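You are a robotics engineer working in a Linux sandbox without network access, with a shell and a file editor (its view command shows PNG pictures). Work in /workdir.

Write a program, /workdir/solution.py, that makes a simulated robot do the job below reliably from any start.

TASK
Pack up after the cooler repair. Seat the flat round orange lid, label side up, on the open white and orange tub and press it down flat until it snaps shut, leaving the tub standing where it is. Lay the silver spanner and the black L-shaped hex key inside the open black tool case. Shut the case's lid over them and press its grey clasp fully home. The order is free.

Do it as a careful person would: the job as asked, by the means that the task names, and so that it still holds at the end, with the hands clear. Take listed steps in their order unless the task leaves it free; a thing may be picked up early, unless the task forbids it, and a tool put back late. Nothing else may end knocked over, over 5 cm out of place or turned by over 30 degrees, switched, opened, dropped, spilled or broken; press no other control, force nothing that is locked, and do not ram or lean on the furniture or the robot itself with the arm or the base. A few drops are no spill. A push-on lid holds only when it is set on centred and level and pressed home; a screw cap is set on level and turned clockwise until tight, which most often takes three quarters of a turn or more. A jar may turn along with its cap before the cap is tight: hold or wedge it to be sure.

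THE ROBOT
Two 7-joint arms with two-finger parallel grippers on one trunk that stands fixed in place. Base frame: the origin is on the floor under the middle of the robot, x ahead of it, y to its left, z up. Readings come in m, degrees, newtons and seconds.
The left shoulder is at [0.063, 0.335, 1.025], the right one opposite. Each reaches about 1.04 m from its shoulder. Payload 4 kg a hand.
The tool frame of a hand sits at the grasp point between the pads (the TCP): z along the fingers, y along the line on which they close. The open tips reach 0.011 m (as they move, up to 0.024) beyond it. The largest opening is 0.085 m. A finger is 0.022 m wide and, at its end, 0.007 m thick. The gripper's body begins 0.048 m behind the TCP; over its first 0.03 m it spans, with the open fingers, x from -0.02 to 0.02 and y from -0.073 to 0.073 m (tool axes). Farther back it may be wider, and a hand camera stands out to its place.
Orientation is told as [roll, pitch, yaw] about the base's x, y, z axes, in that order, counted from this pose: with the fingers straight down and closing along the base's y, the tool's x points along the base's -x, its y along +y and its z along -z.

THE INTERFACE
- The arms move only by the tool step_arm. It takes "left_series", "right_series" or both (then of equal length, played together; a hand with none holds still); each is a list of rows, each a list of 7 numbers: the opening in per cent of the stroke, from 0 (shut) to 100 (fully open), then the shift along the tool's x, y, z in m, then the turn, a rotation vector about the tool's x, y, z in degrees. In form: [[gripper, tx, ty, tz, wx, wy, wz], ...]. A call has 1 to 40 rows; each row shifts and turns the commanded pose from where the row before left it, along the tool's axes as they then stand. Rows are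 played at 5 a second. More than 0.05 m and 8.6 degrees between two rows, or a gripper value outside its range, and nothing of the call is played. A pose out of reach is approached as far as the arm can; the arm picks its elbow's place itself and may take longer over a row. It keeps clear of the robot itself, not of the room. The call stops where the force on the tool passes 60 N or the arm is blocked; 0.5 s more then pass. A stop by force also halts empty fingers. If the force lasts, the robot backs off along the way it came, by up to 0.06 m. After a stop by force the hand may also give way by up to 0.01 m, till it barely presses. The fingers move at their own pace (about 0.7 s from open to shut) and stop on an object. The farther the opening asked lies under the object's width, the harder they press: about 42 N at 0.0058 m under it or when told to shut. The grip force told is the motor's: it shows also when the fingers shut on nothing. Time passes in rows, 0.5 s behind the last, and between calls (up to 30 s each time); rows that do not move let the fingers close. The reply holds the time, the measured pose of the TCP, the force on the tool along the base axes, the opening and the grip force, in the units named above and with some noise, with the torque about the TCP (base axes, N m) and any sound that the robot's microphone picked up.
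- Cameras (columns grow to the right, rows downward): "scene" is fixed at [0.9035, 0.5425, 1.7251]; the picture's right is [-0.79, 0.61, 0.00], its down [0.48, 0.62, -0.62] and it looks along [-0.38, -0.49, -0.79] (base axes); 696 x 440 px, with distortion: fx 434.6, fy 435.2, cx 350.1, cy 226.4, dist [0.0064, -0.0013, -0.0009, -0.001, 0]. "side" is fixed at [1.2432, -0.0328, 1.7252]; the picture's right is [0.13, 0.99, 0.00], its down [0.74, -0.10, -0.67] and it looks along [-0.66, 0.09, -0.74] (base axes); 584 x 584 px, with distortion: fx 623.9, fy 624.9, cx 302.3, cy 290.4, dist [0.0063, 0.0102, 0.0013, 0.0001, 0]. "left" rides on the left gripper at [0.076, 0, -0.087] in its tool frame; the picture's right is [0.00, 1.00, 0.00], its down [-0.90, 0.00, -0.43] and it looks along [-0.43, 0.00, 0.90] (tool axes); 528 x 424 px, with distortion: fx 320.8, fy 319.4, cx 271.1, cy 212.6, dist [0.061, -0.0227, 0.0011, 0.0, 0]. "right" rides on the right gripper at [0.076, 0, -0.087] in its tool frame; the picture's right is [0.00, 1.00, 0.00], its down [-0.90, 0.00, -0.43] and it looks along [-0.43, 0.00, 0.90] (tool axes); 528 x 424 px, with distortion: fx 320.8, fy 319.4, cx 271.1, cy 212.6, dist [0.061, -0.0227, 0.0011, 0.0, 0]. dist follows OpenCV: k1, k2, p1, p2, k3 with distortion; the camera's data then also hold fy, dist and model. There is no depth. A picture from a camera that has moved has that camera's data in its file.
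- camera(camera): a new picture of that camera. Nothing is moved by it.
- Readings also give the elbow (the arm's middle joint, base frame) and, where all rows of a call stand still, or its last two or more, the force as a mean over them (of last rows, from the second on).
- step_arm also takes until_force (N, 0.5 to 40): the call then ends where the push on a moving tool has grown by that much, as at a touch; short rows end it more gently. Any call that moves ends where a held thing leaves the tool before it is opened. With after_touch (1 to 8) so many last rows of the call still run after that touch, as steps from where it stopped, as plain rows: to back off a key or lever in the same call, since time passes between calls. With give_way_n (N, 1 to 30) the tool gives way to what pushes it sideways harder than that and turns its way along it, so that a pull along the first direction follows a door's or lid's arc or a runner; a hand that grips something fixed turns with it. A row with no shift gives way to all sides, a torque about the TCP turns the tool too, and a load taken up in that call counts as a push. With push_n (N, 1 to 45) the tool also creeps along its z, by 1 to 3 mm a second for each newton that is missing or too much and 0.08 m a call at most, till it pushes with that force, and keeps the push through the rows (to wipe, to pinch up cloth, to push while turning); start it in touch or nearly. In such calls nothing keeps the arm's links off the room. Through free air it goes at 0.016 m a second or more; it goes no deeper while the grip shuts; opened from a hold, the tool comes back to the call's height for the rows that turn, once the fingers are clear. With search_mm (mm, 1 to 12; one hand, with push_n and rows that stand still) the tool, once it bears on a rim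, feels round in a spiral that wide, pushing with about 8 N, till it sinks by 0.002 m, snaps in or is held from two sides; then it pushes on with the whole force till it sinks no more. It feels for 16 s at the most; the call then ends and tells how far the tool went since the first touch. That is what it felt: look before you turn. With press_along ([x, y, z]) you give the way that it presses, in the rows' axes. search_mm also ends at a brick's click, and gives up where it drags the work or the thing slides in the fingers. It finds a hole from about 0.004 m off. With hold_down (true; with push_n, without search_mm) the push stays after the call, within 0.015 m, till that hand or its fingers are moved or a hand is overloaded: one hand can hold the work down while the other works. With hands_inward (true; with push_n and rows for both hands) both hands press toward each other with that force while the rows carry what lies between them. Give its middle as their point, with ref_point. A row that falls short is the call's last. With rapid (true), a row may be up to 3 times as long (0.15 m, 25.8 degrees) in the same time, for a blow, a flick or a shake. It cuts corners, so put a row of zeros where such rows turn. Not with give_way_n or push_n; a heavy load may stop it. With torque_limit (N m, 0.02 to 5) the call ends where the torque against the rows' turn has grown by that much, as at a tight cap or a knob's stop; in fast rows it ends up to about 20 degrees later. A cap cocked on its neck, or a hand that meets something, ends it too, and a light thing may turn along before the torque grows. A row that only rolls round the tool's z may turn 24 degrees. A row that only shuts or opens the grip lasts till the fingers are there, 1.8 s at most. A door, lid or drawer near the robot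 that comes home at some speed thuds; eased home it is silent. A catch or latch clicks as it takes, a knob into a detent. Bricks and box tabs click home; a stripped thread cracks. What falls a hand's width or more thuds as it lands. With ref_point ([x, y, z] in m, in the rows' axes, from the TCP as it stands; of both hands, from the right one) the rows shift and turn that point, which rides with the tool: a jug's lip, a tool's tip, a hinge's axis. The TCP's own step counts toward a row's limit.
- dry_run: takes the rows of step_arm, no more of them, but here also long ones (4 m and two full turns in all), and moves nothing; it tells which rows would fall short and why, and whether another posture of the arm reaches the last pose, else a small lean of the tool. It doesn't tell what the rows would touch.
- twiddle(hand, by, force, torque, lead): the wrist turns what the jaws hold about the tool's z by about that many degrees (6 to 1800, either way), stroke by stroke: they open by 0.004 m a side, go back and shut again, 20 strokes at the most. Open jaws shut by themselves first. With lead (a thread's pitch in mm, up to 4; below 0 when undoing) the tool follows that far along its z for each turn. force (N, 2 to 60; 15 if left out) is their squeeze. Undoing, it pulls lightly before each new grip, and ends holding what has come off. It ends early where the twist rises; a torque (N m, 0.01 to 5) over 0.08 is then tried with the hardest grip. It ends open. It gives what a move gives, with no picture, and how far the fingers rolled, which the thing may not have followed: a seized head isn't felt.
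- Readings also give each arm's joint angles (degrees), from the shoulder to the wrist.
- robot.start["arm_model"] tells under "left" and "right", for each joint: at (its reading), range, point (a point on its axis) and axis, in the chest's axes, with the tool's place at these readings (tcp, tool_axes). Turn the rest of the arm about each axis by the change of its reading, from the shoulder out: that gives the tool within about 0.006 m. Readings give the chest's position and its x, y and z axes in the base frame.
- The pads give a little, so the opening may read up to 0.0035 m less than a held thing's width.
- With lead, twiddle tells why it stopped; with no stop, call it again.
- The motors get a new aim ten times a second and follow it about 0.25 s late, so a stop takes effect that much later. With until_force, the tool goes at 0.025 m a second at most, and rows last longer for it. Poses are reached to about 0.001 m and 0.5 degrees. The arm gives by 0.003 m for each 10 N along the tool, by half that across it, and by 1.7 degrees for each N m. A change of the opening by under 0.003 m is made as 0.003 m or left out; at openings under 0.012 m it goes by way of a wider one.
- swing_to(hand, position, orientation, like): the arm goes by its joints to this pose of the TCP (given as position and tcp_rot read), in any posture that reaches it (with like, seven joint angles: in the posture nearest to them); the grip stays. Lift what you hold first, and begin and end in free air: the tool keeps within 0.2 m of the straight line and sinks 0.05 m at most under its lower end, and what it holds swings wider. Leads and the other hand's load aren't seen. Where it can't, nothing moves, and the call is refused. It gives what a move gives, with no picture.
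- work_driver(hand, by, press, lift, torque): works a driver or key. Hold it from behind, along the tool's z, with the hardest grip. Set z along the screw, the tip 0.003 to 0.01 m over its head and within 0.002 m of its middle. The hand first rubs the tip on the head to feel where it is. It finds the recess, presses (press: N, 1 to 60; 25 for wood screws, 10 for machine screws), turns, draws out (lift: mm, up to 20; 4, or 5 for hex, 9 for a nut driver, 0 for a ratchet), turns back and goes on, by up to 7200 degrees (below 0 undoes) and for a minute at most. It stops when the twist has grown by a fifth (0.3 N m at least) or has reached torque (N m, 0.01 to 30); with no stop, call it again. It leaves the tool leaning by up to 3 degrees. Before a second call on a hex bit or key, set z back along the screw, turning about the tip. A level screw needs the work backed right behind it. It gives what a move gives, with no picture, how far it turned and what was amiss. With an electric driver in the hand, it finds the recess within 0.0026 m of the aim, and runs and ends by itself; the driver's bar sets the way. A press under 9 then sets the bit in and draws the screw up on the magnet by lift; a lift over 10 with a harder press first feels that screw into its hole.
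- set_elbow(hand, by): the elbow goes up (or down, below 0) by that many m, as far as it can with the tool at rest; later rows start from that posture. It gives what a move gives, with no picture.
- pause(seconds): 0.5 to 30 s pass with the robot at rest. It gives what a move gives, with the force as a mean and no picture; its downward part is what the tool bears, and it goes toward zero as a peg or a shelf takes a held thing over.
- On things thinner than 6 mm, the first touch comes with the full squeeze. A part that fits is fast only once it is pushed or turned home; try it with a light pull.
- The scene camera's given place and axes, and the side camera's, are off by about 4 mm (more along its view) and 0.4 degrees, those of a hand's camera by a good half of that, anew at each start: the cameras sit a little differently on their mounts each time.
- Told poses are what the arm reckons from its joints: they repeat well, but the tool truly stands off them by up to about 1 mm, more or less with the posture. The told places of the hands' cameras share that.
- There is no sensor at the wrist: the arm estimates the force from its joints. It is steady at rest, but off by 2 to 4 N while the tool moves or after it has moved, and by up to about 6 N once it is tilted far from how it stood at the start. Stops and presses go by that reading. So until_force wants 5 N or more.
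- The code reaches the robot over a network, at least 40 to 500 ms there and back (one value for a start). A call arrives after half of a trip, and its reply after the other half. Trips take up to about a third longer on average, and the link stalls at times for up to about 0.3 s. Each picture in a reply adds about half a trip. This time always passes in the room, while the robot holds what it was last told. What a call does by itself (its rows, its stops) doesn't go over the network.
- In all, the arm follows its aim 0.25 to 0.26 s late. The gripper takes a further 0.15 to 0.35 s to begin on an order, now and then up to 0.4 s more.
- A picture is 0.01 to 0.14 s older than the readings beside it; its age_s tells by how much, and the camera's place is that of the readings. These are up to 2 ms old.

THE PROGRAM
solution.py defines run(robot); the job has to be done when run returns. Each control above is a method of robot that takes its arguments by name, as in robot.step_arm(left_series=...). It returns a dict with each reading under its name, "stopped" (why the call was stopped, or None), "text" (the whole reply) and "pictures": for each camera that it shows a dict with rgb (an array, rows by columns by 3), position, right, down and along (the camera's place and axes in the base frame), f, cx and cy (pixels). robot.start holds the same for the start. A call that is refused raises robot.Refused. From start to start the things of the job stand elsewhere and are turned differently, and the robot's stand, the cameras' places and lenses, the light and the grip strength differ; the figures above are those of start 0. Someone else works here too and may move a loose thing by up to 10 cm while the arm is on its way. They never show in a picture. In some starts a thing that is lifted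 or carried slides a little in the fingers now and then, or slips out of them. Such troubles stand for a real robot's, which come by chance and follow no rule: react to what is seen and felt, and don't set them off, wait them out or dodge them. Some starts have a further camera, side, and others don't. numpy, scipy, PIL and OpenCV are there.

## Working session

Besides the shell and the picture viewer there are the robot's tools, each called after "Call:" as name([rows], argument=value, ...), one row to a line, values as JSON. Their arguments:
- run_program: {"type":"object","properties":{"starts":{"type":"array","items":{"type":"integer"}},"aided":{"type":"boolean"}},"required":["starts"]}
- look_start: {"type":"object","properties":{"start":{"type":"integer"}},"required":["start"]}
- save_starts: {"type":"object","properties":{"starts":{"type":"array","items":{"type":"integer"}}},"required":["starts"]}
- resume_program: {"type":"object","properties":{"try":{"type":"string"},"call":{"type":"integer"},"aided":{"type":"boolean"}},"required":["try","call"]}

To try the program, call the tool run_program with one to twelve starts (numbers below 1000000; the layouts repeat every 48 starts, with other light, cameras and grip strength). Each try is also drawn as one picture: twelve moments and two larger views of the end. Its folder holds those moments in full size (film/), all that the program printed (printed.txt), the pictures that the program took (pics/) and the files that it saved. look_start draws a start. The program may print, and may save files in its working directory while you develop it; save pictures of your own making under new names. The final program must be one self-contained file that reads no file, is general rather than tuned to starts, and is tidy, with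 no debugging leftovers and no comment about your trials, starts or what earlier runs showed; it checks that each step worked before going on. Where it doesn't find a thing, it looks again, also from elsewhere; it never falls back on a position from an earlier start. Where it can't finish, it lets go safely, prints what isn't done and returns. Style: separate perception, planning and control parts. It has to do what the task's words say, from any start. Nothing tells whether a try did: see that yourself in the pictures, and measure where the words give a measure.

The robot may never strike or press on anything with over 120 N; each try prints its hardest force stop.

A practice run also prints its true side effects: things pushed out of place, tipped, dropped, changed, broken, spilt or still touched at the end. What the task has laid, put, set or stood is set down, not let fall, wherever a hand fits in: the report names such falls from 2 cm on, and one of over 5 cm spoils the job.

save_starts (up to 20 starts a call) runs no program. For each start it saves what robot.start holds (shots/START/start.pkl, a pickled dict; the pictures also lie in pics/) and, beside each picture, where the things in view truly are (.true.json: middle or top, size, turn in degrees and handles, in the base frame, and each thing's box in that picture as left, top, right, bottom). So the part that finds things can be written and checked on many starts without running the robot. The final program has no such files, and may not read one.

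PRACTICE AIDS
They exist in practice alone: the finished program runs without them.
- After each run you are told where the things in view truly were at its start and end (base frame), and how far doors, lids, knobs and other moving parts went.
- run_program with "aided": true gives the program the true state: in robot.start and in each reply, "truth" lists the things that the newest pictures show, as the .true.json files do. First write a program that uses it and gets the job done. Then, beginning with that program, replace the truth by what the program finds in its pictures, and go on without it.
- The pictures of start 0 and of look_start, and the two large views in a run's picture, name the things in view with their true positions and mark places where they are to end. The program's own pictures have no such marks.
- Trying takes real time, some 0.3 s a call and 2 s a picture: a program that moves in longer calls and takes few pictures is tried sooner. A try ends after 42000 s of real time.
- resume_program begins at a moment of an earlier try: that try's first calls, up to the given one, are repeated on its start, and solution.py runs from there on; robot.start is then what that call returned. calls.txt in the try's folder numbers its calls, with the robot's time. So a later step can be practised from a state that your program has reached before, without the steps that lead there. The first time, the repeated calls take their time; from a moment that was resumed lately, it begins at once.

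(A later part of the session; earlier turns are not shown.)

```bash
cd /workdir && sed -n 1,430p src/p3*.py
```

```text
# ================================================================ planning

STROKE = 0.085      # the gripper's largest opening


def tip_reach(opening):
    """How far the finger tips stand beyond the TCP; they swing forward as they shut."""
    return np.sqrt(0.0575 ** 2 - (0.037 - (STROKE - opening) / 2) ** 2) - 0.033


FINGER_BALLS = 10   # so many of a hand's balls, the first ones, are its fingers


def hand_balls(opening):
    """Balls (x, y, z, radius in the tool's axes) that fill the hand up to the wrist."""
    tip, half = tip_reach(opening), opening / 2
    finger = [(x, half + 0.004, tip - back, 0.007) for x in (-0.005, 0.005) for back in (0.007, 0.019)]
    finger += [(0, half + 0.008, tip - 0.033, 0.013)]
    linkage = [(0, half + 0.015, tip - 0.05, 0.018), (0, 0.039 + 0.38 * half, -0.052, 0.02),
               (0, 0.046 + 0.15 * half, -0.075, 0.019), (0.056, 0.027, -0.15, 0.024)]
    middle = [(0, 0, -0.07, 0.028), (-0.04, 0, -0.1, 0.024), (0.081, 0, -0.097, 0.026),
              (0.056, 0, -0.15, 0.024), (0, 0, -0.31, 0.06)]
    middle += [(0, 0, z, 0.043) for z in (-0.11, -0.145, -0.18, -0.215, -0.255)]
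    mirror = np.array([1, -1, 1, 1])
    return np.vstack([finger, finger * mirror, linkage, linkage * mirror, middle])


def carried(balls, poses):
    """The balls in the base frame, for each of these poses of the tool."""
    places, axes = np.array([pose.p for pose in poses]), np.array([pose.R for pose in poses])
    centres = places[:, None] + np.einsum("nij,bj->nbi", axes, balls[:, :3])
    return np.concatenate([centres, np.broadcast_to(balls[:, 3:], (*centres.shape[:2], 1))], -1)


class Arm:
    """One arm's kinematics, from the model that the robot gives. Joint angles are in radians."""
    WRIST = 0.31    # from the wrist's middle to the TCP

    def __init__(self, start, hand):
        model, chest = start["arm_model"][hand], np.array(start["chest axes"]).T
        origin = np.array(start["chest position"])
        self.zero = np.radians(model["at"])
        self.low, self.high = np.radians(model["range"]).T
        self.points = np.array(model["point"]) @ chest.T + origin
        self.axes = np.array([unit(axis) for axis in model["axis"]]) @ chest.T
        self.tool = Pose(chest @ model["tcp"] + origin,
                         Rotation.from_matrix(chest @ np.array(model["tool_axes"]).T).as_matrix())
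        self.cross = np.array([np.cross(np.eye(3), axis) for axis in self.axes])
        self.shoulder = self.points[1]

    def forward(self, q):
        """The tool's pose, and a point on each joint's axis and that axis."""
        d = (q - self.zero)[:, None, None]
        turns = np.eye(3) + np.sin(d) * self.cross + (1 - np.cos(d)) * self.cross @ self.cross
        R, t = np.eye(3), np.zeros(3)
        points, axes = np.empty((7, 3)), np.empty((7, 3))
        for i in range(7):
            points[i], axes[i] = R @ self.points[i] + t, R @ self.axes[i]
            R = R @ turns[i]
            t = points[i] - R @ self.points[i]
        return Pose(R @ self.tool.p + t, R @ self.tool.R), points, axes

    def link_balls(self, q):
        """Balls that fill the forearm and the outer part of the upper arm."""
        _, points, _ = self.forward(q)
        centres = np.vstack([np.linspace(points[5], points[3], 7)[1:], np.linspace(points[3], points[1], 8)[1:5]])
        return np.column_stack([centres, np.full(len(centres), 0.055)])

    def balls(self, q, hand):
        """The hand's balls and the links', in this posture."""
        return np.vstack([carried(hand, [self.forward(q)[0]])[0], self.link_balls(q)])

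    def stretch(self, poses):
        """How far the wrist is from the shoulder, for each pose."""
        return np.linalg.norm([pose.p - self.WRIST * pose.R[:, 2] - self.shoulder for pose in poses], axis=1)

    def solve(self, goal, q, rounds=25):
        """The posture near q that reaches the pose, whatever the joints' ranges; or None."""
        for _ in range(rounds):
            pose, points, axes = self.forward(q)
            error = np.r_[goal.p - pose.p, 0.3 * Rotation.from_matrix(goal.R @ pose.R.T).as_rotvec()]
            if error @ error < 1e-7:
                return q
            J = np.vstack([np.cross(axes, pose.p - points).T, 0.3 * axes.T])
            change = J.T @ np.linalg.solve(J @ J.T + 1e-4 * np.eye(6), error)
            q = q + change * min(1, 0.5 / np.abs(change).max())
        return None

    def within(self, q, spare=0.07):
        return q is not None and (q > self.low + spare).all() and (q < self.high - spare).all()

    def follow(self, q, poses):
        """The postures that the arm runs through along these poses, or None if it cannot."""
        postures = []
        for pose in poses:
            before, q = q, self.solve(pose, q, 12)
            if not self.within(q) or np.abs(q - before).max() > 0.7:
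                return None
            postures.append(q)
        return postures

    def strain(self, q):
        """How awkward a posture is: near the joints' ends, twisted, or with a straight wrist."""
        nearness = np.minimum(q - self.low, self.high - q)
        return (2 * np.sum(np.maximum(0.4 - nearness, 0) ** 2) + 0.1 * q[2] ** 2 + 0.015 * (q[4] ** 2 + q[6] ** 2)
                + max(0.3 - abs(q[5]), 0))

    def postures(self, pose):
        """Different postures that reach the pose with the elbow up, the easiest first."""
        wrist = pose.p - self.WRIST * pose.R[:, 2] - self.shoulder
        found = []
        for twist, (roll, bend) in itertools.product((0, -0.7, 0.7), ((0, 1), (1.6, 1.2), (-1.6, 1.2), (0, -0.7))):
            q = np.array([-np.arctan2(wrist[1], wrist[0]) + twist, 0.4, twist, 1.5, roll, bend, 0.0])
            spin = self.forward(q)[0].R.T @ pose.R[:, 0]
            q[6] = np.arctan2(spin[1], spin[0])
            q = self.solve(pose, q)
            if q is not None:
                q = (q + np.pi) % (2 * np.pi) - np.pi
                if self.within(q) and all(np.abs(q - other).max() > 0.25 for other in found):
                    found.append(q)
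        return sorted(found, key=self.strain)


class Option:
    """One way to do a step: a hand, the poses it goes through, and what that costs.

    touches names the things that the fingers may touch, ignores those left out of the check.
    load holds balls for what the hand carries. begun tells that the hand is in the first pose
    already. Further details become attributes.
    """

    def __init__(self, cost, hand, poses, opening=0.0, touches=(), ignores=(), load=None, begun=False, **details):
        self.cost, self.hand, self.poses, self.opening = cost, hand, poses, opening
        self.touches, self.ignores, self.load, self.begun = touches, ignores, load, begun
        self.postures = self.route = None   # filled in by the planner; no route means a straight way
        vars(self).update(details)

    def resembles(self, other):
        mine, its = self.poses[0], other.poses[0]
        return (self.hand == other.hand and np.linalg.norm(mine.p - its.p) < 0.04
                and np.linalg.norm(turn_between(mine.R, its.R)) < 12)


def loaded_hand(opening, load):
    """A hand's balls with its load's put first, and how many of them are meant to touch things."""
    balls = hand_balls(opening)
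    return (balls, FINGER_BALLS) if load is None else (np.vstack([load, balls]), FINGER_BALLS + len(load))


class Planner:
    """Picks among options those that the arm reaches clear of everything, and finds the way there."""
    ENOUGH_ROOM = 0.025
    TRAVEL_ROOMS = (0.06, 0.02)     # the room that is wished for on the way, and the least
    LONGEST, SHORTEST = 0.726, 0.25     # from shoulder to wrist

    def __init__(self, arms, scene, postures, failed=()):
        self.arms, self.postures, self.failed, self.reserved = arms, dict(postures), failed, {}
        self.blocks = scene.blocks()
        self.blocks["pole"] = Block((-0.05, 0, 1.3), (0, 0, 0.6), radius=0.03, margin=0.015)
        self.blocks["platform"] = Block((0.05, 0, 0.7), (0.125, 0.46, 0.04), margin=0.015)
        for hand, arm in arms.items():
            self.blocks[hand + " shoulder"] = Block(arm.shoulder - 0.14 * UP, (0, 0, 0.16), radius=0.05)

    def supposing(self, hand, q):
        """A planner for the time when this arm stands in that posture."""
        later = copy.copy(self)
        later.postures = {**self.postures, hand: q}
        return later

    def with_blocks(self, changes):
        """A planner for the time when these things stand elsewhere, or are gone (None)."""
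        later = copy.copy(self)
        later.blocks = {name: block for name, block in {**self.blocks, **changes}.items() if block}
        return later

    def reserving(self, plan):
        """A planner for the other arm, which keeps out of all the room that this plan needs."""
        later, arm = copy.copy(self), self.arms[plan.hand]
        balls = loaded_hand(plan.opening, plan.load)[0]
        postures = [self.postures[plan.hand], *plan.postures[::3], plan.postures[-1]]
        later.reserved = {plan.hand: np.vstack([arm.balls(q, balls) for q in postures])}
        return later

    def other_arm(self, hand):
        other = other_hand(hand)
        if other in self.reserved:
            return self.reserved[other]
        return self.arms[other].balls(self.postures[other], hand_balls(STROKE / 2))

    def gaps(self, balls, other_arm, touching=0, touches=(), ignores=()):
        """Things by poses: the clearance of these balls (poses by balls by 4), whose first ones may touch some."""
        flat = balls.reshape(-1, 4)
        to_arm = cdist(flat[:, :3], other_arm[:, :3]) - flat[:, 3:] - other_arm[:, 3]
        gaps = [to_arm.reshape(len(balls), -1).min(1) - 0.015]
        for name, block in self.blocks.items():
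            if name not in ignores:
                mine = balls[:, touching:] if name in touches else balls
                gaps.append((block.distance(mine[..., :3]) - mine[..., 3]).min(1) - block.margin)
        return np.array(gaps)

    def room(self, balls, other_arm):
        return self.gaps(balls, other_arm).min()

    def hand_gaps(self, option, poses, other_arm):
        balls, touching = loaded_hand(option.opening, option.load)
        return self.gaps(carried(balls, poses), other_arm, touching, option.touches, option.ignores)

    def crowding(self, room):
        """What it costs to have so little room."""
        return np.where(room > 0, 1.5 * np.maximum(1 - room / self.ENOUGH_ROOM, 0) ** 2, np.inf)

    def within_reach(self, option):
        stretch = self.arms[option.hand].stretch(option.poses)
        return self.SHORTEST < stretch.min() and stretch.max() < self.LONGEST

    def ranked(self, options, others):
        """The options that are in reach and clear of everything, the cheapest first."""
        queue = sorted((option.cost, i, False, option) for i, option in enumerate(options))
        while queue:
            _, i, checked, option = heapq.heappop(queue)
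            if checked:
                yield option
            elif self.within_reach(option):
                gaps = self.hand_gaps(option, traced(option.poses), others[option.hand])
                if option.begun:    # what is too near already only must not come nearer
                    gaps += np.maximum(0.004 - gaps[:, :1], 0)
                if gaps.min() > 0:
                    stretch = self.arms[option.hand].stretch(option.poses).max()
                    option.cost += self.crowding(gaps.min()) + 15 * max(stretch - 0.7, 0)
                    option.cost += 0.6 * sum(map(option.resembles, self.failed))
                    heapq.heappush(queue, (option.cost, i, True, option))

    def plans(self, options, tries=40):
        """The options that can be done, the best first, each with its postures and route."""
        others = {hand: self.other_arm(hand) for hand in HANDS}
        ready = []
        for option in itertools.chain(itertools.islice(self.ranked(options, others), tries), [None]):
            ready.sort(key=lambda plan: plan.cost)
            while ready and (option is None or ready[0].cost < option.cost + 0.2 or len(ready) > 7):
                plan = ready.pop(0)
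                if plan.route is None or self.find_route(plan, others[plan.hand]):
                    yield plan
            if option and self.find_postures(option, others[option.hand]):
                ready.append(option)

    def best(self, options):
        return next(self.plans(options), None)

    def travelling_hand(self, option):
        """Empty hands travel open, so that their camera sees."""
        return loaded_hand(STROKE if option.load is None else option.opening, option.load)[0]

    def clear_on_the_way(self, hand, postures, balls, other_arm, wanted):
        """Whether a way keeps its distance; near its ends, no more than the ends have is asked."""
        rooms = np.array([self.room(self.arms[hand].balls(q, balls)[None], other_arm) for q in postures])
        count = np.arange(len(rooms))
        asked = np.minimum(rooms[0] + 0.003 * count, rooms[-1] + 0.003 * count[::-1]) - 0.004
        return rooms[-1] > 0 and (rooms > np.minimum(asked, wanted)).all()

    def first_postures(self, option, other_arm):
        """Postures in the option's first pose, each with whether it takes a swing to get there."""
        arm, now = self.arms[option.hand], self.postures[option.hand]
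        if option.begun:
            return [(now, False)]
        firsts = [(q, True) for q in arm.postures(option.poses[0])[:4]]
        straight = arm.follow(now, between(arm.forward(now)[0], option.poses[0], 0.03, 8))
        if straight and self.clear_on_the_way(option.hand, [now] + straight, self.travelling_hand(option),
                                              other_arm, self.TRAVEL_ROOMS[0]):
            firsts.insert(0, (straight[-1], False))
        return firsts

    def find_postures(self, option, other_arm):
        arm, now = self.arms[option.hand], self.postures[option.hand]
        way, found = traced(option.poses), []
        for first, swung in self.first_postures(option, other_arm):
            postures = arm.follow(first, way)
            if postures and self.room(np.array([arm.link_balls(q) for q in postures]), other_arm) > 0.01:
                travel = 0.25 + 0.04 * np.abs(first - now).max() if swung else 0
                found.append((max(map(arm.strain, postures)) + travel, postures, [] if swung else None))
        if found:
            strain, option.postures, option.route = min(found, key=lambda entry: entry[0])
            option.cost += strain
        return bool(found)

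    def find_route(self, option, other_arm):
        return any(self.find_roomy_route(option, other_arm, wanted) for wanted in self.TRAVEL_ROOMS)

    def find_roomy_route(self, option, other_arm, wanted):
        """Postures to swing through to the option's first one: directly, or by way of higher ones."""
        hand, arm = option.hand, self.arms[option.hand]
        start, goal = self.postures[hand], option.postures[0]
        balls = self.travelling_hand(option)

        def raised(q):
            pose = arm.forward(q)[0]
            shifts = [0.1 * UP, -0.1 * pose.R[:, 2], 0.2 * UP - 0.06 * pose.R[:, 2], (1.27 - pose.p[2]) * UP]
            ways = [arm.follow(q, between(pose, shifted(pose, shift), 0.05, 90)) for shift in shifts]
            return [way[-1] for way in ways if way]

        def drawn_in(q):
            return np.array([q[0], -0.2, 0.0, 1.3, q[4], np.clip(q[5], -1.3, 1.3), q[6]])

        nodes = [start, goal] + raised(start) + raised(goal) + [drawn_in(start), drawn_in(goal)]
        queue, done = [(0.0, [0])], set()
        while queue:
            length, path = heapq.heappop(queue)
            if path[-1] in done:
                continue
            if len(path) > 1:
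                a, b = nodes[path[-2]], nodes[path[-1]]
                steps = np.linspace(a, b, int(np.abs(b - a).max() / 0.07) + 2)
                if not self.clear_on_the_way(hand, steps, balls, other_arm, wanted):
                    continue
            done.add(path[-1])
            if path[-1] == 1:
                option.route = [q for i, j in zip(path, path[1:]) for q in self.short_swings(arm, nodes[i], nodes[j])]
                return True
            for j in set(range(len(nodes))) - done:
                heapq.heappush(queue, (length + 0.3 + np.linalg.norm(nodes[j] - nodes[path[-1]]), path + [j]))
        return False

    def short_swings(self, arm, a, b):
        """The swing from a to b, cut into pieces in each of which the tool keeps near a straight line."""
        places = np.array([arm.forward(q)[0].p for q in np.linspace(a, b, 7)])
        astray = np.linalg.norm(places - np.linspace(places[0], places[-1], 7), axis=1).max()
        if astray < 0.1 and places[:, 2].min() > min(places[0, 2], places[-1, 2]) - 0.025:
            return [b]
        return self.short_swings(arm, a, (a + b) / 2) + self.short_swings(arm, (a + b) / 2, b)


# ---------------------------------------------------------------- ways to look and to press

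CAMERA_AIM = 15     # what lies this far from the fingers' direction shows above their tips
FINGER_HALF_WIDTH, FINGER_END = 0.011, 0.007


def survey_pose(y, x=0.44):
    """High over the bench's front, with the camera looking down and ahead."""
    return Pose(np.array([x, y, 1.35]), tool_axes(leaning(43, 0), heading(0)))


def parking_options(hand):
    """Out of the other arm's way, with a view of this side of the bench."""
    ys = (0.36, 0.46, 0.58) if hand == "left" else (-0.38, -0.48, -0.6)
    return [Option(i, hand, [survey_pose(y)], STROKE) for i, y in enumerate(ys)]


def viewing_options(planner, target, hands=HANDS, avoid=()):
    """Poses from which a hand's camera has a free sight of the target, away from the eyes in avoid."""
    for hand in hands:
        outward = yaw_of(target - planner.arms[hand].shoulder)
        other_arm = planner.other_arm(hand)
        for far, tilt, swivel in itertools.product((0.4, 0.5, 0.62, 0.74), (5, 18, 32, 44, 54), (0, -35, 35, -70, 70)):
            sight = leaning(tilt, outward + swivel)
            eye = target - far * sight
            line = np.linspace(target - 0.12 * sight, eye, 10)
            if planner.room(np.column_stack([line, np.linspace(0.05, 0.02, 10)])[None], other_arm) < -0.01:
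                continue
            across = np.cross(UP, heading(outward + swivel))
            R = tool_axes(turn(across, -CAMERA_AIM) @ sight, heading(outward + swivel) + UP)
            seen_before = sum(np.linalg.norm(eye - old) < 0.15 for old in avoid)
            yield Option(tilt / 50 + abs(swivel) / 300 + far + seen_before, hand,
                         [Pose(eye - R @ CAMERA_PLACE, R)], STROKE)


def tip_on(point, R, opening=0.0):
    """The pose in which the lowest part of the finger tips is on the point."""
    half = np.array([FINGER_HALF_WIDTH, opening / 2 + FINGER_END])
    lowest = -half * np.clip(R[2, :2] / 0.15, -1, 1)
    tips = point - R[:, :2] @ lowest
    tips[2] = point[2] + np.abs(R[2, :2]) @ half
    return Pose(tips - tip_reach(opening) * R[:, 2], R)


def backed_off(pose, far):
    return shifted(pose, -far * pose.R[:, 2])


def fingertip_axes(planner, hand, point, leans, swivels):
    """(cost, axes) for shut fingers that come down on a point: upright and unturned costs least."""
    outward = yaw_of(point - planner.arms[hand].shoulder)
    for lean in leans:
        for swivel, spin in itertools.product(swivels if lean else (0,), (0, -60, 60, -110, 110)):
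            R = tool_axes(leaning(lean, outward + swivel), heading(outward + swivel)) @ yawed(spin)
            yield lean / 50 + abs(swivel) / 400 + abs(spin) / 300, R


def stroke_options(planner, points, touches, hands=HANDS):
    """Shut finger tips come down on the first point and go on through the others."""
    for hand in hands:
        for cost, R in fingertip_axes(planner, hand, points[0], (0, 12, 22, 31, 38), (0, -30, 30)):
            poses = [tip_on(point, R) for point in points]
            yield Option(cost, hand, [backed_off(poses[0], 0.12), *poses, shifted(poses[-1], 0.03 * UP),
                                      backed_off(poses[-1], 0.1)], touches=touches)


# ---------------------------------------------------------------- ways to stow a tool

CARRY_HEIGHT = 0.048    # just over the case's wall: a tool that slips does not fall far
OVER_LID = 0.265


def tool_opening(kind):
    return kind.grip_width + 0.019


def tool_grip_pose(tool, lean, side):
    R = tool_axes(leaning(lean, tool.yaw), side * tool.axes[:, 0])
    return tip_on(tool.origin + UP * tool.level, R, tool.kind.grip_width)


def lifted_tool(tool, grip):
    return shifted(grip, (CARRY_HEIGHT - tool.level) * UP)


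def tool_grip_options(tool):
    """A flat tool is held by the whole ends of upright fingers, or by their corners: not in between."""
    touches = ("bench", "case") if tool.level else ("bench",)
    for hand, lean, side in itertools.product(HANDS, (0, -22, 22, -28, 28, -35, 35), (1, -1)):
        grip = tool_grip_pose(tool, lean, side)
        yield Option(abs(lean) / 40, hand, [backed_off(grip, 0.11), grip, lifted_tool(tool, grip)],
                     tool_opening(tool.kind), touches, lean=lean, side=side)


def tool_load(tool, grip):
    """Balls for the held tool, in the hand's axes."""
    centres = (tool.outline() + UP * (tool.level + 0.003) - grip.p) @ grip.R
    return np.column_stack([centres, np.full(len(centres), 0.011)])
```

```bash
cd /workdir && sed -n 431,830p src/p3*.py
```

```text
def carrying_ways(case, a, b):
    """Corner points of ways between two poses: straight, or else round an end of the case's lid, or over it."""
    def rises(R):
        """Straight up, or back along the fingers."""
        return [(OVER_LID - CARRY_HEIGHT) * way / way[2] for way in (UP, R[:, 2])]

    yield [a.p, b.p]
    if case.lid().distance(np.linspace(a.p, b.p, 12)).min() < 0.15:
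        hinge, height = Case.HINGE[0], a.p[2] - BENCH
        faces = [np.sign((pose.p - case.origin) @ case.axes[:, 0] - hinge) for pose in (a, b)]
        for side, gap in itertools.product((1, -1), (0.06, 0.09, 0.125)):
            corners = [case.at(hinge + 0.6 * gap * face, side * (Case.HALF[1] + gap), height) for face in faces]
            yield [a.p, *corners, b.p]
        starts = [a.p] + [case.at(hinge - 0.12, y, height) for y in (-0.06, 0.06)]
        for start, up, down in itertools.product(starts, rises(a.R), rises(b.R)):
            yield [a.p, start, start + up, b.p + down, b.p]


def fall_risk(bench, corners):
    """What a slip on this way would cost: a thing that falls far may bounce off the bench."""
    points = np.linspace(corners[:-1], corners[1:], 8)
    heights = points[..., 2] - BENCH
    near_edge = np.clip(1 - bench.depth(points) / (0.04 + 0.5 * heights), 0, 1.5)
    return (0.5 + 5 * heights + 30 * near_edge ** 2).mean(0) @ np.linalg.norm(np.diff(corners, axis=0), axis=1)


def turning_along(corners, R, angle):
    """Poses at these points that turn evenly about the vertical, from R on by the angle."""
    lengths = np.cumsum(np.linalg.norm(np.diff(corners, axis=0, prepend=corners[:1]), axis=1) + 1e-6)
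    return [Pose(p, yawed(angle * length / lengths[-1]) @ R) for p, length in zip(corners, lengths)]


def tool_place_options(planner, scene, hand, tool, grip, places, level, costs_of):
    """Ways to carry the lifted tool to one of the places, whose level is given, and to lay it flat there."""
    arm, other_arm = planner.arms[hand], planner.other_arm(hand)
    now = arm.forward(planner.postures[hand])[0]
    lifted = shifted(now, (lifted_tool(tool, grip).p[2] - now.p[2]) * UP)
    drawn_in = shifted(lifted, 0.07 * heading(yaw_of(arm.shoulder - now.p)))
    holding = dict(opening=tool_opening(tool.kind), touches=("bench", "case", "case handle", "clasp"),
                   load=tool_load(tool, grip), begun=True)
    for spin in range(0, 360, 15):
        R = yawed(spin) @ grip.R
        angle = wrapped(yaw_of(R[:, 1]) - yaw_of(now.R[:, 1]))
        poses = [Pose(p, R) for p in places + yawed(spin) @ (grip.p - tool.origin) + (level - tool.level) * UP]
        stretch = arm.stretch(poses)
        outlines = places[:, None] + (tool.outline() - tool.origin) @ yawed(spin).T
        costs = costs_of(outlines, tool.yaw + spin) + 15 * np.maximum(stretch - 0.68, 0) + abs(angle) / 400
        likely = [i for i in np.argsort(costs) if np.isfinite(costs[i]) and stretch[i] < planner.LONGEST - 0.01][:60]
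        if not likely:
            continue
        rooms = planner.hand_gaps(Option(0, hand, [], **holding), [poses[i] for i in likely], other_arm).min(0)
        for cost, i in sorted(zip(costs[likely] + planner.crowding(rooms), likely))[:min(2, sum(rooms > 0))]:
            over = shifted(poses[i], (CARRY_HEIGHT - level) * UP)
            for start in (lifted, drawn_in):
                for corners in carrying_ways(scene.case, start, over):
                    way = [now, *turning_along(np.array(corners), yawed(-angle) @ R, angle)]
                    yield Option(costs[i] + fall_risk(scene.bench, np.array([now.p, *corners])), hand,
                                 [*way, poses[i], over, backed_off(over, 0.08)], laid=tool.put(places[i], spin),
                                 **holding)


def room_between(outlines, tools):
    """How far each outline is from the nearest of these tools."""
    taken = np.vstack([tool.outline() for tool in tools] + [np.zeros(3)])
    return np.linalg.norm(outlines[:, :, None] - taken, axis=-1).min((1, 2))


def room_on_bench(outlines, scene, kind):
    """How far each outline of this kind of tool is from the bench's edge and from all that is on the bench."""
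    rooms = [block.distance(outlines).min(1) for block in scene.standing() + scene.clutter]
    others = [other for other in scene.tools.values() if other.kind is not kind]
    return np.min([*rooms, room_between(outlines, others), scene.bench.depth(outlines).min(1)], axis=0)


def stowing_options(planner, scene, hand, tool, grip):
    """Places on the case's floor, clear of its walls and of the tool that lies there."""
    case, stowed = scene.case, scene.stowed.values()
    spots = np.array(list(itertools.product(np.linspace(-0.06, 0.06, 9), np.linspace(-0.09, 0.09, 13), [0])))
    places = case.at(spots)

    def costs_of(outlines, _):
        to_walls, to_tools = case.room_inside(outlines), room_between(outlines, stowed)
        costs = (30 * np.maximum(0.04 - to_walls, 0) + 20 * np.maximum(0.055 - to_tools, 0) + 2 * (to_tools < 0.032)
                 + 6 * np.maximum(0.02 - spots[:, 0], 0) + 4 * np.maximum(0.16 - scene.bench.depth(places), 0)
                 + (0 if stowed else 4 * np.maximum(0.045 - np.abs(spots[:, 1]), 0)))
        return np.where(to_walls < 0.018, np.inf, costs)

    return tool_place_options(planner, scene, hand, tool, grip, places, Case.FLOOR, costs_of)


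def relay_options(planner, scene, hand, tool, grip):
    """Free places on the bench from which the hand nearer to the case can take the tool."""
    shoulder = min((arm.shoulder for arm in planner.arms.values()), key=lambda p: level_gap(p, scene.case.origin))
    places = work_area(0.0, 0.03).reshape(-1, 3)
    places = places[np.linalg.norm((places - shoulder)[:, :2], axis=1) < 0.66]
    away = (places - shoulder)[:, :2]

    def costs_of(outlines, yaw):
        room = room_on_bench(outlines, scene, tool.kind)
        costs = (20 * np.maximum(0.06 - room, 0) + 5 * np.maximum(np.linalg.norm(away, axis=1) - 0.52, 0)
                 + np.abs(wrapped(yaw - yaw_of(away.T), 180)) / 90)
        return np.where(room < 0.03, np.inf, costs)

    return tool_place_options(planner, scene, hand, tool, grip, places, 0.0, costs_of)


def plan_tool_transfer(planner, scene, tool, placing):
    """A grip on the tool with which it can also be laid down in one of placing's ways."""
    def places(option, planner):
        return placing(planner, scene, option.hand, tool, option.poses[1])

    def reaches_places(option):
        return planner.within_reach(option) and next(places(option, planner), None) is not None

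    found = []
    for grip in itertools.islice(planner.plans(filter(reaches_places, tool_grip_options(tool))), 16):
        if found and (grip.cost + 0.9 > min(found)[0] or len(found) > 3 and min(found)[0] < 4):
            break
        later = planner.supposing(grip.hand, grip.postures[-1])
        place = later.best(places(grip, later))
        if place:
            found.append((grip.cost + place.cost, len(found), grip))
    return min(found)[2] if found else None


RAKE_OPENING = 0.04


def raking_options(planner, scene, tool):
    """The open finger tips come down behind the tool and draw it sideways toward the arm."""
    for hand, far, lean in itertools.product(HANDS, (0.09, 0.06, 0.035), (20, 30, 40, 48)):
        outward = tool.axes[:, 1] * np.sign(tool.axes[:, 1] @ (tool.origin - planner.arms[hand].shoulder))
        if room_on_bench(tool.outline()[None] - far * outward, scene, tool.kind) > 0.025:
            R = tool_axes(leaning(lean, yaw_of(outward)), outward)
            behind = tool.kind.grip_width / 2 + 0.012
            down, drawn = (tip_on(tool.origin + x * outward + 0.001 * UP, R, RAKE_OPENING) for x in (behind, -far))
            above = shifted(down, 0.02 * UP)
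            off = shifted(drawn, 0.012 * outward + 0.015 * UP)
            yield Option(lean / 50 + 15 * (0.09 - far), hand,
                         [backed_off(above, 0.1), above, down, drawn, off, backed_off(off, 0.1)],
                         RAKE_OPENING, ("bench",))


def freeing_options(planner, scene, tool):
    """A finger tip bears on the tool near one end, and draws it to where it has room and is in reach."""
    def room(outlines):
        return scene.case.room_inside(outlines) if tool.level else room_on_bench(outlines, scene, tool.kind)

    shifts = np.vstack([far * heading(np.arange(0, 360, 20)) for far in np.arange(0.03, 0.18, 0.02)])
    start, *rooms = (room(tool.outline() + part * shifts[:, None]) for part in (0, 0.33, 0.66, 1))
    reach = np.min([np.linalg.norm((tool.origin + shifts - arm.shoulder)[:, :2], axis=1)
                    for arm in planner.arms.values()], axis=0)
    costs = 40 * np.maximum(0.045 - rooms[-1], 0) + 4 * np.linalg.norm(shifts, axis=1) + 10 * np.maximum(reach - 0.6, 0)
    costs[(rooms[-1] < 0.012) | (np.min(rooms, axis=0) < np.minimum(start, 0.015) - 0.002)] = np.inf
    for point in tool.near_ends():
        to_walls = scene.case.room_inside(point[None]) if tool.level else 1.0
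        for i in np.argsort(costs)[:min(5, np.isfinite(costs).sum())] if to_walls > 0.016 else ():
            for option in stroke_options(planner, [point, point + shifts[i]], ("bench", "case")[:1 + (tool.level > 0)]):
                option.cost += costs[i] + 30 * max(0.04 - room(point[None, None])[0], 0)
                yield option


# ---------------------------------------------------------------- ways to shut the case

STRADDLE_OPENING, STRADDLE_DEPTH = 0.046, 0.02


def straddle_poses(case, side, z, radius, flip):
    """The open fingers take the lid's side edge between them, lower it and draw out from under it."""
    outward = side * case.axes[:, 1]
    nearly_shut = np.degrees((0.003 + 0.014 / np.hypot(z[0], z[1])) / radius)
    openings = np.linspace(case.opening, nearly_shut, 11)
    poses = []
    for opening, play in zip(openings, [0.017, 0.008] + [0] * 9):
        along, _, over = case.lid_axes(opening).T
        edge = case.at(Case.HINGE) + radius * along + Case.HALF[1] * outward - 0.002 * over
        y = unit(np.cross(z, along))
        y *= np.sign(y @ over)
        tcp = edge + (STRADDLE_OPENING / 2 - play) * y + (STRADDLE_DEPTH - tip_reach(STRADDLE_OPENING)) * z
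        poses.append(Pose(tcp, np.column_stack([np.cross(flip * y, z), flip * y, z])))
    sliding_off = shifted(poses[-1], 0.026 * outward)
    return [backed_off(poses[0], 0.09), *poses, sliding_off, backed_off(sliding_off, 0.08)], openings


def lowering_options(case):
    body = hand_balls(STRADDLE_OPENING)[FINGER_BALLS:]
    for side, lean, swivel, radius, flip in itertools.product(
            (1, -1), (42, 52, 62), (0, -18, 18, -35, 35), (0.17, 0.13, 0.1), (1, -1)):
        z = leaning(lean, case.yaw - side * 90 + swivel)
        poses, openings = straddle_poses(case, side, z, radius, flip)
        balls = carried(body, poses[1:-2])
        room = min((case.lid(opening).distance(b[:, :3]) - b[:, 3]).min() for opening, b in zip(openings, balls))
        if room > 0.004:
            for hand in HANDS:
                yield Option(abs(lean - 55) / 40 + (swivel / 40) ** 2 + 8 * (0.17 - radius), hand, poses,
                             STRADDLE_OPENING, ("case", "case handle"), ("case lid",))


PINCH_OPENING = 0.043


def clasp_pose(case, R, out, up):
    """The pose in which the finger tips' edge toward the case is this far out and up from the clasp's pivot."""
    ahead = case.axes[:, 0]
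    side = np.sign(R[:, 0] @ ahead) * FINGER_HALF_WIDTH * R[:, 0]
    return Pose(case.at(Case.CLASP) + out * ahead + up * UP + side - tip_reach(0.02) * R[:, 2], R)


def clasp_axes(case, lean, side):
    return tool_axes(leaning(lean, case.yaw), side * case.axes[:, 0])


def clasp_lift(case, lean, side):
    """The fingers come down beside the open flap, pinch it, and raise it along its arc."""
    R, slope = clasp_axes(case, lean, side), np.tan(np.radians(max(lean, 0)))
    out = max(0.0195 + 0.007 * slope, 0.007 + 0.03 * slope)
    up = 2 * FINGER_HALF_WIDTH * sin(max(-lean, 0)) - 0.008     # the tips' lower edge just clears the bench
    arc = [clasp_pose(case, R, out - 0.025 * (1 - cos(t)), up + 0.025 * sin(t)) for t in range(0, 51, 10)]
    return [shifted(arc[0], 0.035 * UP), *arc]


def clasp_push(case, lean, side):
    """Where the shut fingers stand before the raised flap, too low to ride over it."""
    return clasp_pose(case, clasp_axes(case, lean, side), 0.04, 0.013)


def clasp_options(case):
    for hand, lean, side in itertools.product(HANDS, (0, -12, -24, 10, 18, 24, 29), (1, -1)):
        lift, push = clasp_lift(case, lean, side), clasp_push(case, lean, side)
        hover = backed_off(lift[1], 0.1)
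        poses = [hover, *lift, shifted(push, 0.006 * case.axes[:, 0]), shifted(push, -0.024 * case.axes[:, 0])]
        slant = abs(lean - side * 21)   # of the camera's sight of the flap
        yield Option((max(lean, 0) / 22) ** 2 + abs(lean) / 60 + (slant / 60) ** 2, hand, poses, PINCH_OPENING,
                     ("bench", "clasp"), ("case", "case lid"), lean=lean, side=side)


def holding_poses(case, back, R):
    touch = tip_on(case.at(-back, 0, Case.TOP), R)
    return [backed_off(touch, 0.1), shifted(touch, 0.015 * UP), touch]


def holding_options(planner, hand, case):
    """The other hand's finger tips hold the shut lid down, in line with the clasp."""
    for back in (0.01, 0.04, 0.06):
        point = case.at(-back, 0, Case.TOP)
        for cost, R in fingertip_axes(planner, hand, point, (0, 20, 33, 45, 54), (0, -30, 30, -60, 60)):
            yield Option(0.6 * cost + 5 * back, hand, holding_poses(case, back, R),
                         touches=("case", "case lid"), back=back)


def plan_clasping(planner, case):
    """A way for one hand at the clasp that leaves the other room to hold the case."""
    found = []
    for pinch in itertools.islice(planner.plans(clasp_options(case)), 5):
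        if found and pinch.cost + 0.8 > min(found)[0]:
            break
        hold = plan_holding(planner, pinch, case)
        if hold:
            found.append((pinch.cost + hold.cost, len(found), pinch))
    return min(found)[2] if found else None


def plan_holding(planner, pinch, case):
    later = planner.supposing(pinch.hand, pinch.postures[0]).reserving(pinch)
    return later.best(holding_options(planner, other_hand(pinch.hand), case))


DRAG_OPENING = 0.06


def case_drag_options(planner, case, shift):
    """Both finger tips, wide apart, bear on the shut case and slide it without turning it."""
    top = case.at(0, 0, Case.TOP)
    for hand, lean, swivel in itertools.product(HANDS, (0, 20, 32, 42, 50), (0, -30, 30)):
        outward = yaw_of(top - planner.arms[hand].shoulder) + swivel
        down = tip_on(top, tool_axes(leaning(lean, outward), heading(outward)), DRAG_OPENING)
        there = shifted(down, shift)
        yield Option(lean / 50 + abs(swivel) / 200, hand,
                     [backed_off(down, 0.11), shifted(down, 0.015 * UP), down, there, shifted(there, 0.03 * UP),
                      backed_off(there, 0.11)], DRAG_OPENING, ("case", "case lid"))


def plan_case_shift(planner, scene):
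    """The least shift of the case that brings its clasp within easy reach; None if there is none."""
    case, others = scene.case, scene.standing(but=("case", "clasp")) + scene.clutter
    inward = yaw_of(on_bench(0.2, 0) - case.origin)

    def room(shift):
        points = case.at(np.mgrid[-0.1:0.135:0.029, -0.165:0.135:0.029, :1].reshape(3, -1).T) + shift
        return min(*(block.distance(points).min() for block in others), scene.bench.depth(points).min() + 0.03)

    found, least_room = [], min(0.015, room(np.zeros(3)) - 0.002)
    for far, swivel in [(0, 0), *itertools.product((0.04, 0.08, 0.12, 0.16), (0, -40, 40))]:
        shift = far * heading(inward + swivel)
        if found and min(found)[0] < 2.6 + 6 * far:
            break
        if min(room(part * shift) for part in (0.33, 0.66, 1)) > least_room:
            there = Case(*(case.origin + shift)[:2], case.yaw, 0)
            pinch = plan_clasping(planner.with_blocks(there.blocks()), there)
            if pinch:
                found.append((pinch.cost + 6 * far + (far > 0), tuple(shift)))
    return np.array(min(found)[1]) if found else None


# ---------------------------------------------------------------- ways to put the lid on the tub

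OVER_EDGE = 0.028   # the lid's middle stays this far inside the bench's edge
LID_BITE, LID_OPENING = 0.012, 0.038


def lid_grip_pose(bench, lid, yaw, roll):
    """Level fingers, one over the other, on the rim that juts over the bench's edge."""
    z = heading(bench.yaw + yaw)
    tips = lid - (LID_RADIUS - LID_BITE) * heading(bench.yaw + np.clip(yaw, -27, 27))
    tips[2] = BENCH + 0.0058
    return Pose(tips - tip_reach(LID_HEIGHT) * z, np.column_stack([np.cross(roll * UP, z), roll * UP, z]))


def lid_grip_options(bench, lid):
    inward = bench.axes[:, 0]
    for hand, yaw, roll in itertools.product(HANDS, (0, *range(15, 76, 10), *range(-15, -76, -10)), (1, -1)):
        grip = lid_grip_pose(bench, lid, yaw, roll)
        lifted = [shifted(grip, up * UP + far * inward) for up, far in ((0.024, 0), (0.06, 0.02), (0.095, 0.05))]
        yield Option((max(abs(yaw) - 35, 0) / 25) ** 2, hand, [backed_off(grip, 0.05), grip, *lifted],
                     LID_OPENING, ("bench",), ("lid",))


def lid_load(in_hand):
    """Balls for the lid, whose top's middle is at in_hand in the tool's axes."""
    angles = np.arange(0, 360, 30)
    centres = in_hand * (1, 0, 1) + 0.051 * np.column_stack([cos(angles), 0 * angles, sin(angles)])
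    return np.column_stack([centres, np.full(len(centres), 0.009)])


def lid_place_poses(tub, in_hand, R):
    """The lid is laid on the rim as near the middle as the lower finger lets it, then pushed on."""
    z, tip = R[:, 2], tip_reach(LID_HEIGHT)
    aside = max(abs(in_hand[0]) - FINGER_HALF_WIDTH, 0)
    short = np.sqrt((TUB_RADIUS + 0.005) ** 2 - aside ** 2) - (in_hand[2] - tip)
    laid = Pose(tub - short * z - R @ (in_hand * (1, 0, 1)) + (LID_HEIGHT / 2 + 0.0007) * UP, R)
    pushed = Pose(tub - (LID_RADIUS - 0.002 + tip_reach(0)) * z + 0.003 * UP, R)
    before = shifted(pushed, -(short + 0.018) * z - 0.006 * UP)     # the tipped lid's near edge rises as it goes
    above = shifted(laid, 0.025 * UP)
    return [shifted(above, 0.045 * UP - 0.125 * z), above, laid, backed_off(laid, 0.035), before, pushed,
            shifted(before, 0.04 * UP - 0.05 * z)]


def lid_place_options(hand, tub, in_hand, R):
    for spin in range(-180, 180, 12):
        yield Option(abs(spin) / 200, hand, lid_place_poses(tub, in_hand, yawed(spin) @ R), LID_OPENING,
                     ("tub",), load=lid_load(in_hand))


def plan_watching(planner, placing, tub, avoid=()):
    """A place for the other hand's camera that sees the tub and the lid that is brought to it."""
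    watcher = other_hand(placing.hand)
    options = viewing_options(planner.supposing(placing.hand, placing.postures[0]), tub, [watcher], avoid)
    return planner.reserving(placing).best(options)


def plan_lid_grip(planner, bench, lid, tub):
    """A grip on the jutting lid from which it can be taken to the tub."""
    found = []
    for grip in itertools.islice(planner.plans(lid_grip_options(bench, lid)), 6):
        if found and grip.cost + 0.5 > min(found)[0]:
            break
        pose, later = grip.poses[1], planner.supposing(grip.hand, grip.postures[-1]).with_blocks({"lid": None})
        place = later.best(lid_place_options(grip.hand, tub, (lid - pose.p) @ pose.R, pose.R))
        if place:
            found.append((grip.cost + place.cost + (place.route is not None), len(found), grip))
    if not found:
        return None
    total, _, grip = min(found)
    grip.cost = total
    return grip


def plan_lid_slide(planner, scene):
    """The place on the bench's edge to which the lid can be slid, and from which it can be taken."""
    bench, lid = scene.bench, scene.lid
    in_the_way = scene.standing(but=("lid",)) + scene.clutter
    nearest = lid - (bench.depth(lid) - OVER_EDGE) * bench.axes[:, 0]
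    found = []
    for aside in (0, 0.04, -0.04, 0.08, -0.08, 0.13, -0.13, 0.18, -0.18):
        goal = nearest + aside * bench.axes[:, 1]
        if found and min(found)[0] < 1.6 + 4 * abs(aside):
            break
        rooms = np.min([block.distance(np.linspace(lid, goal, 12)) for block in in_the_way], axis=0)
        if bench.holds(goal + 0.07 * bench.axes[:, 1]) and rooms.min() > min(LID_RADIUS + 0.004, rooms[0] - 0.002):
            grip = plan_lid_grip(planner, bench, goal, scene.tub)
            if grip:
                found.append((grip.cost + 4 * abs(aside), tuple(goal)))
    return np.array(min(found)[1]) if found else None
```

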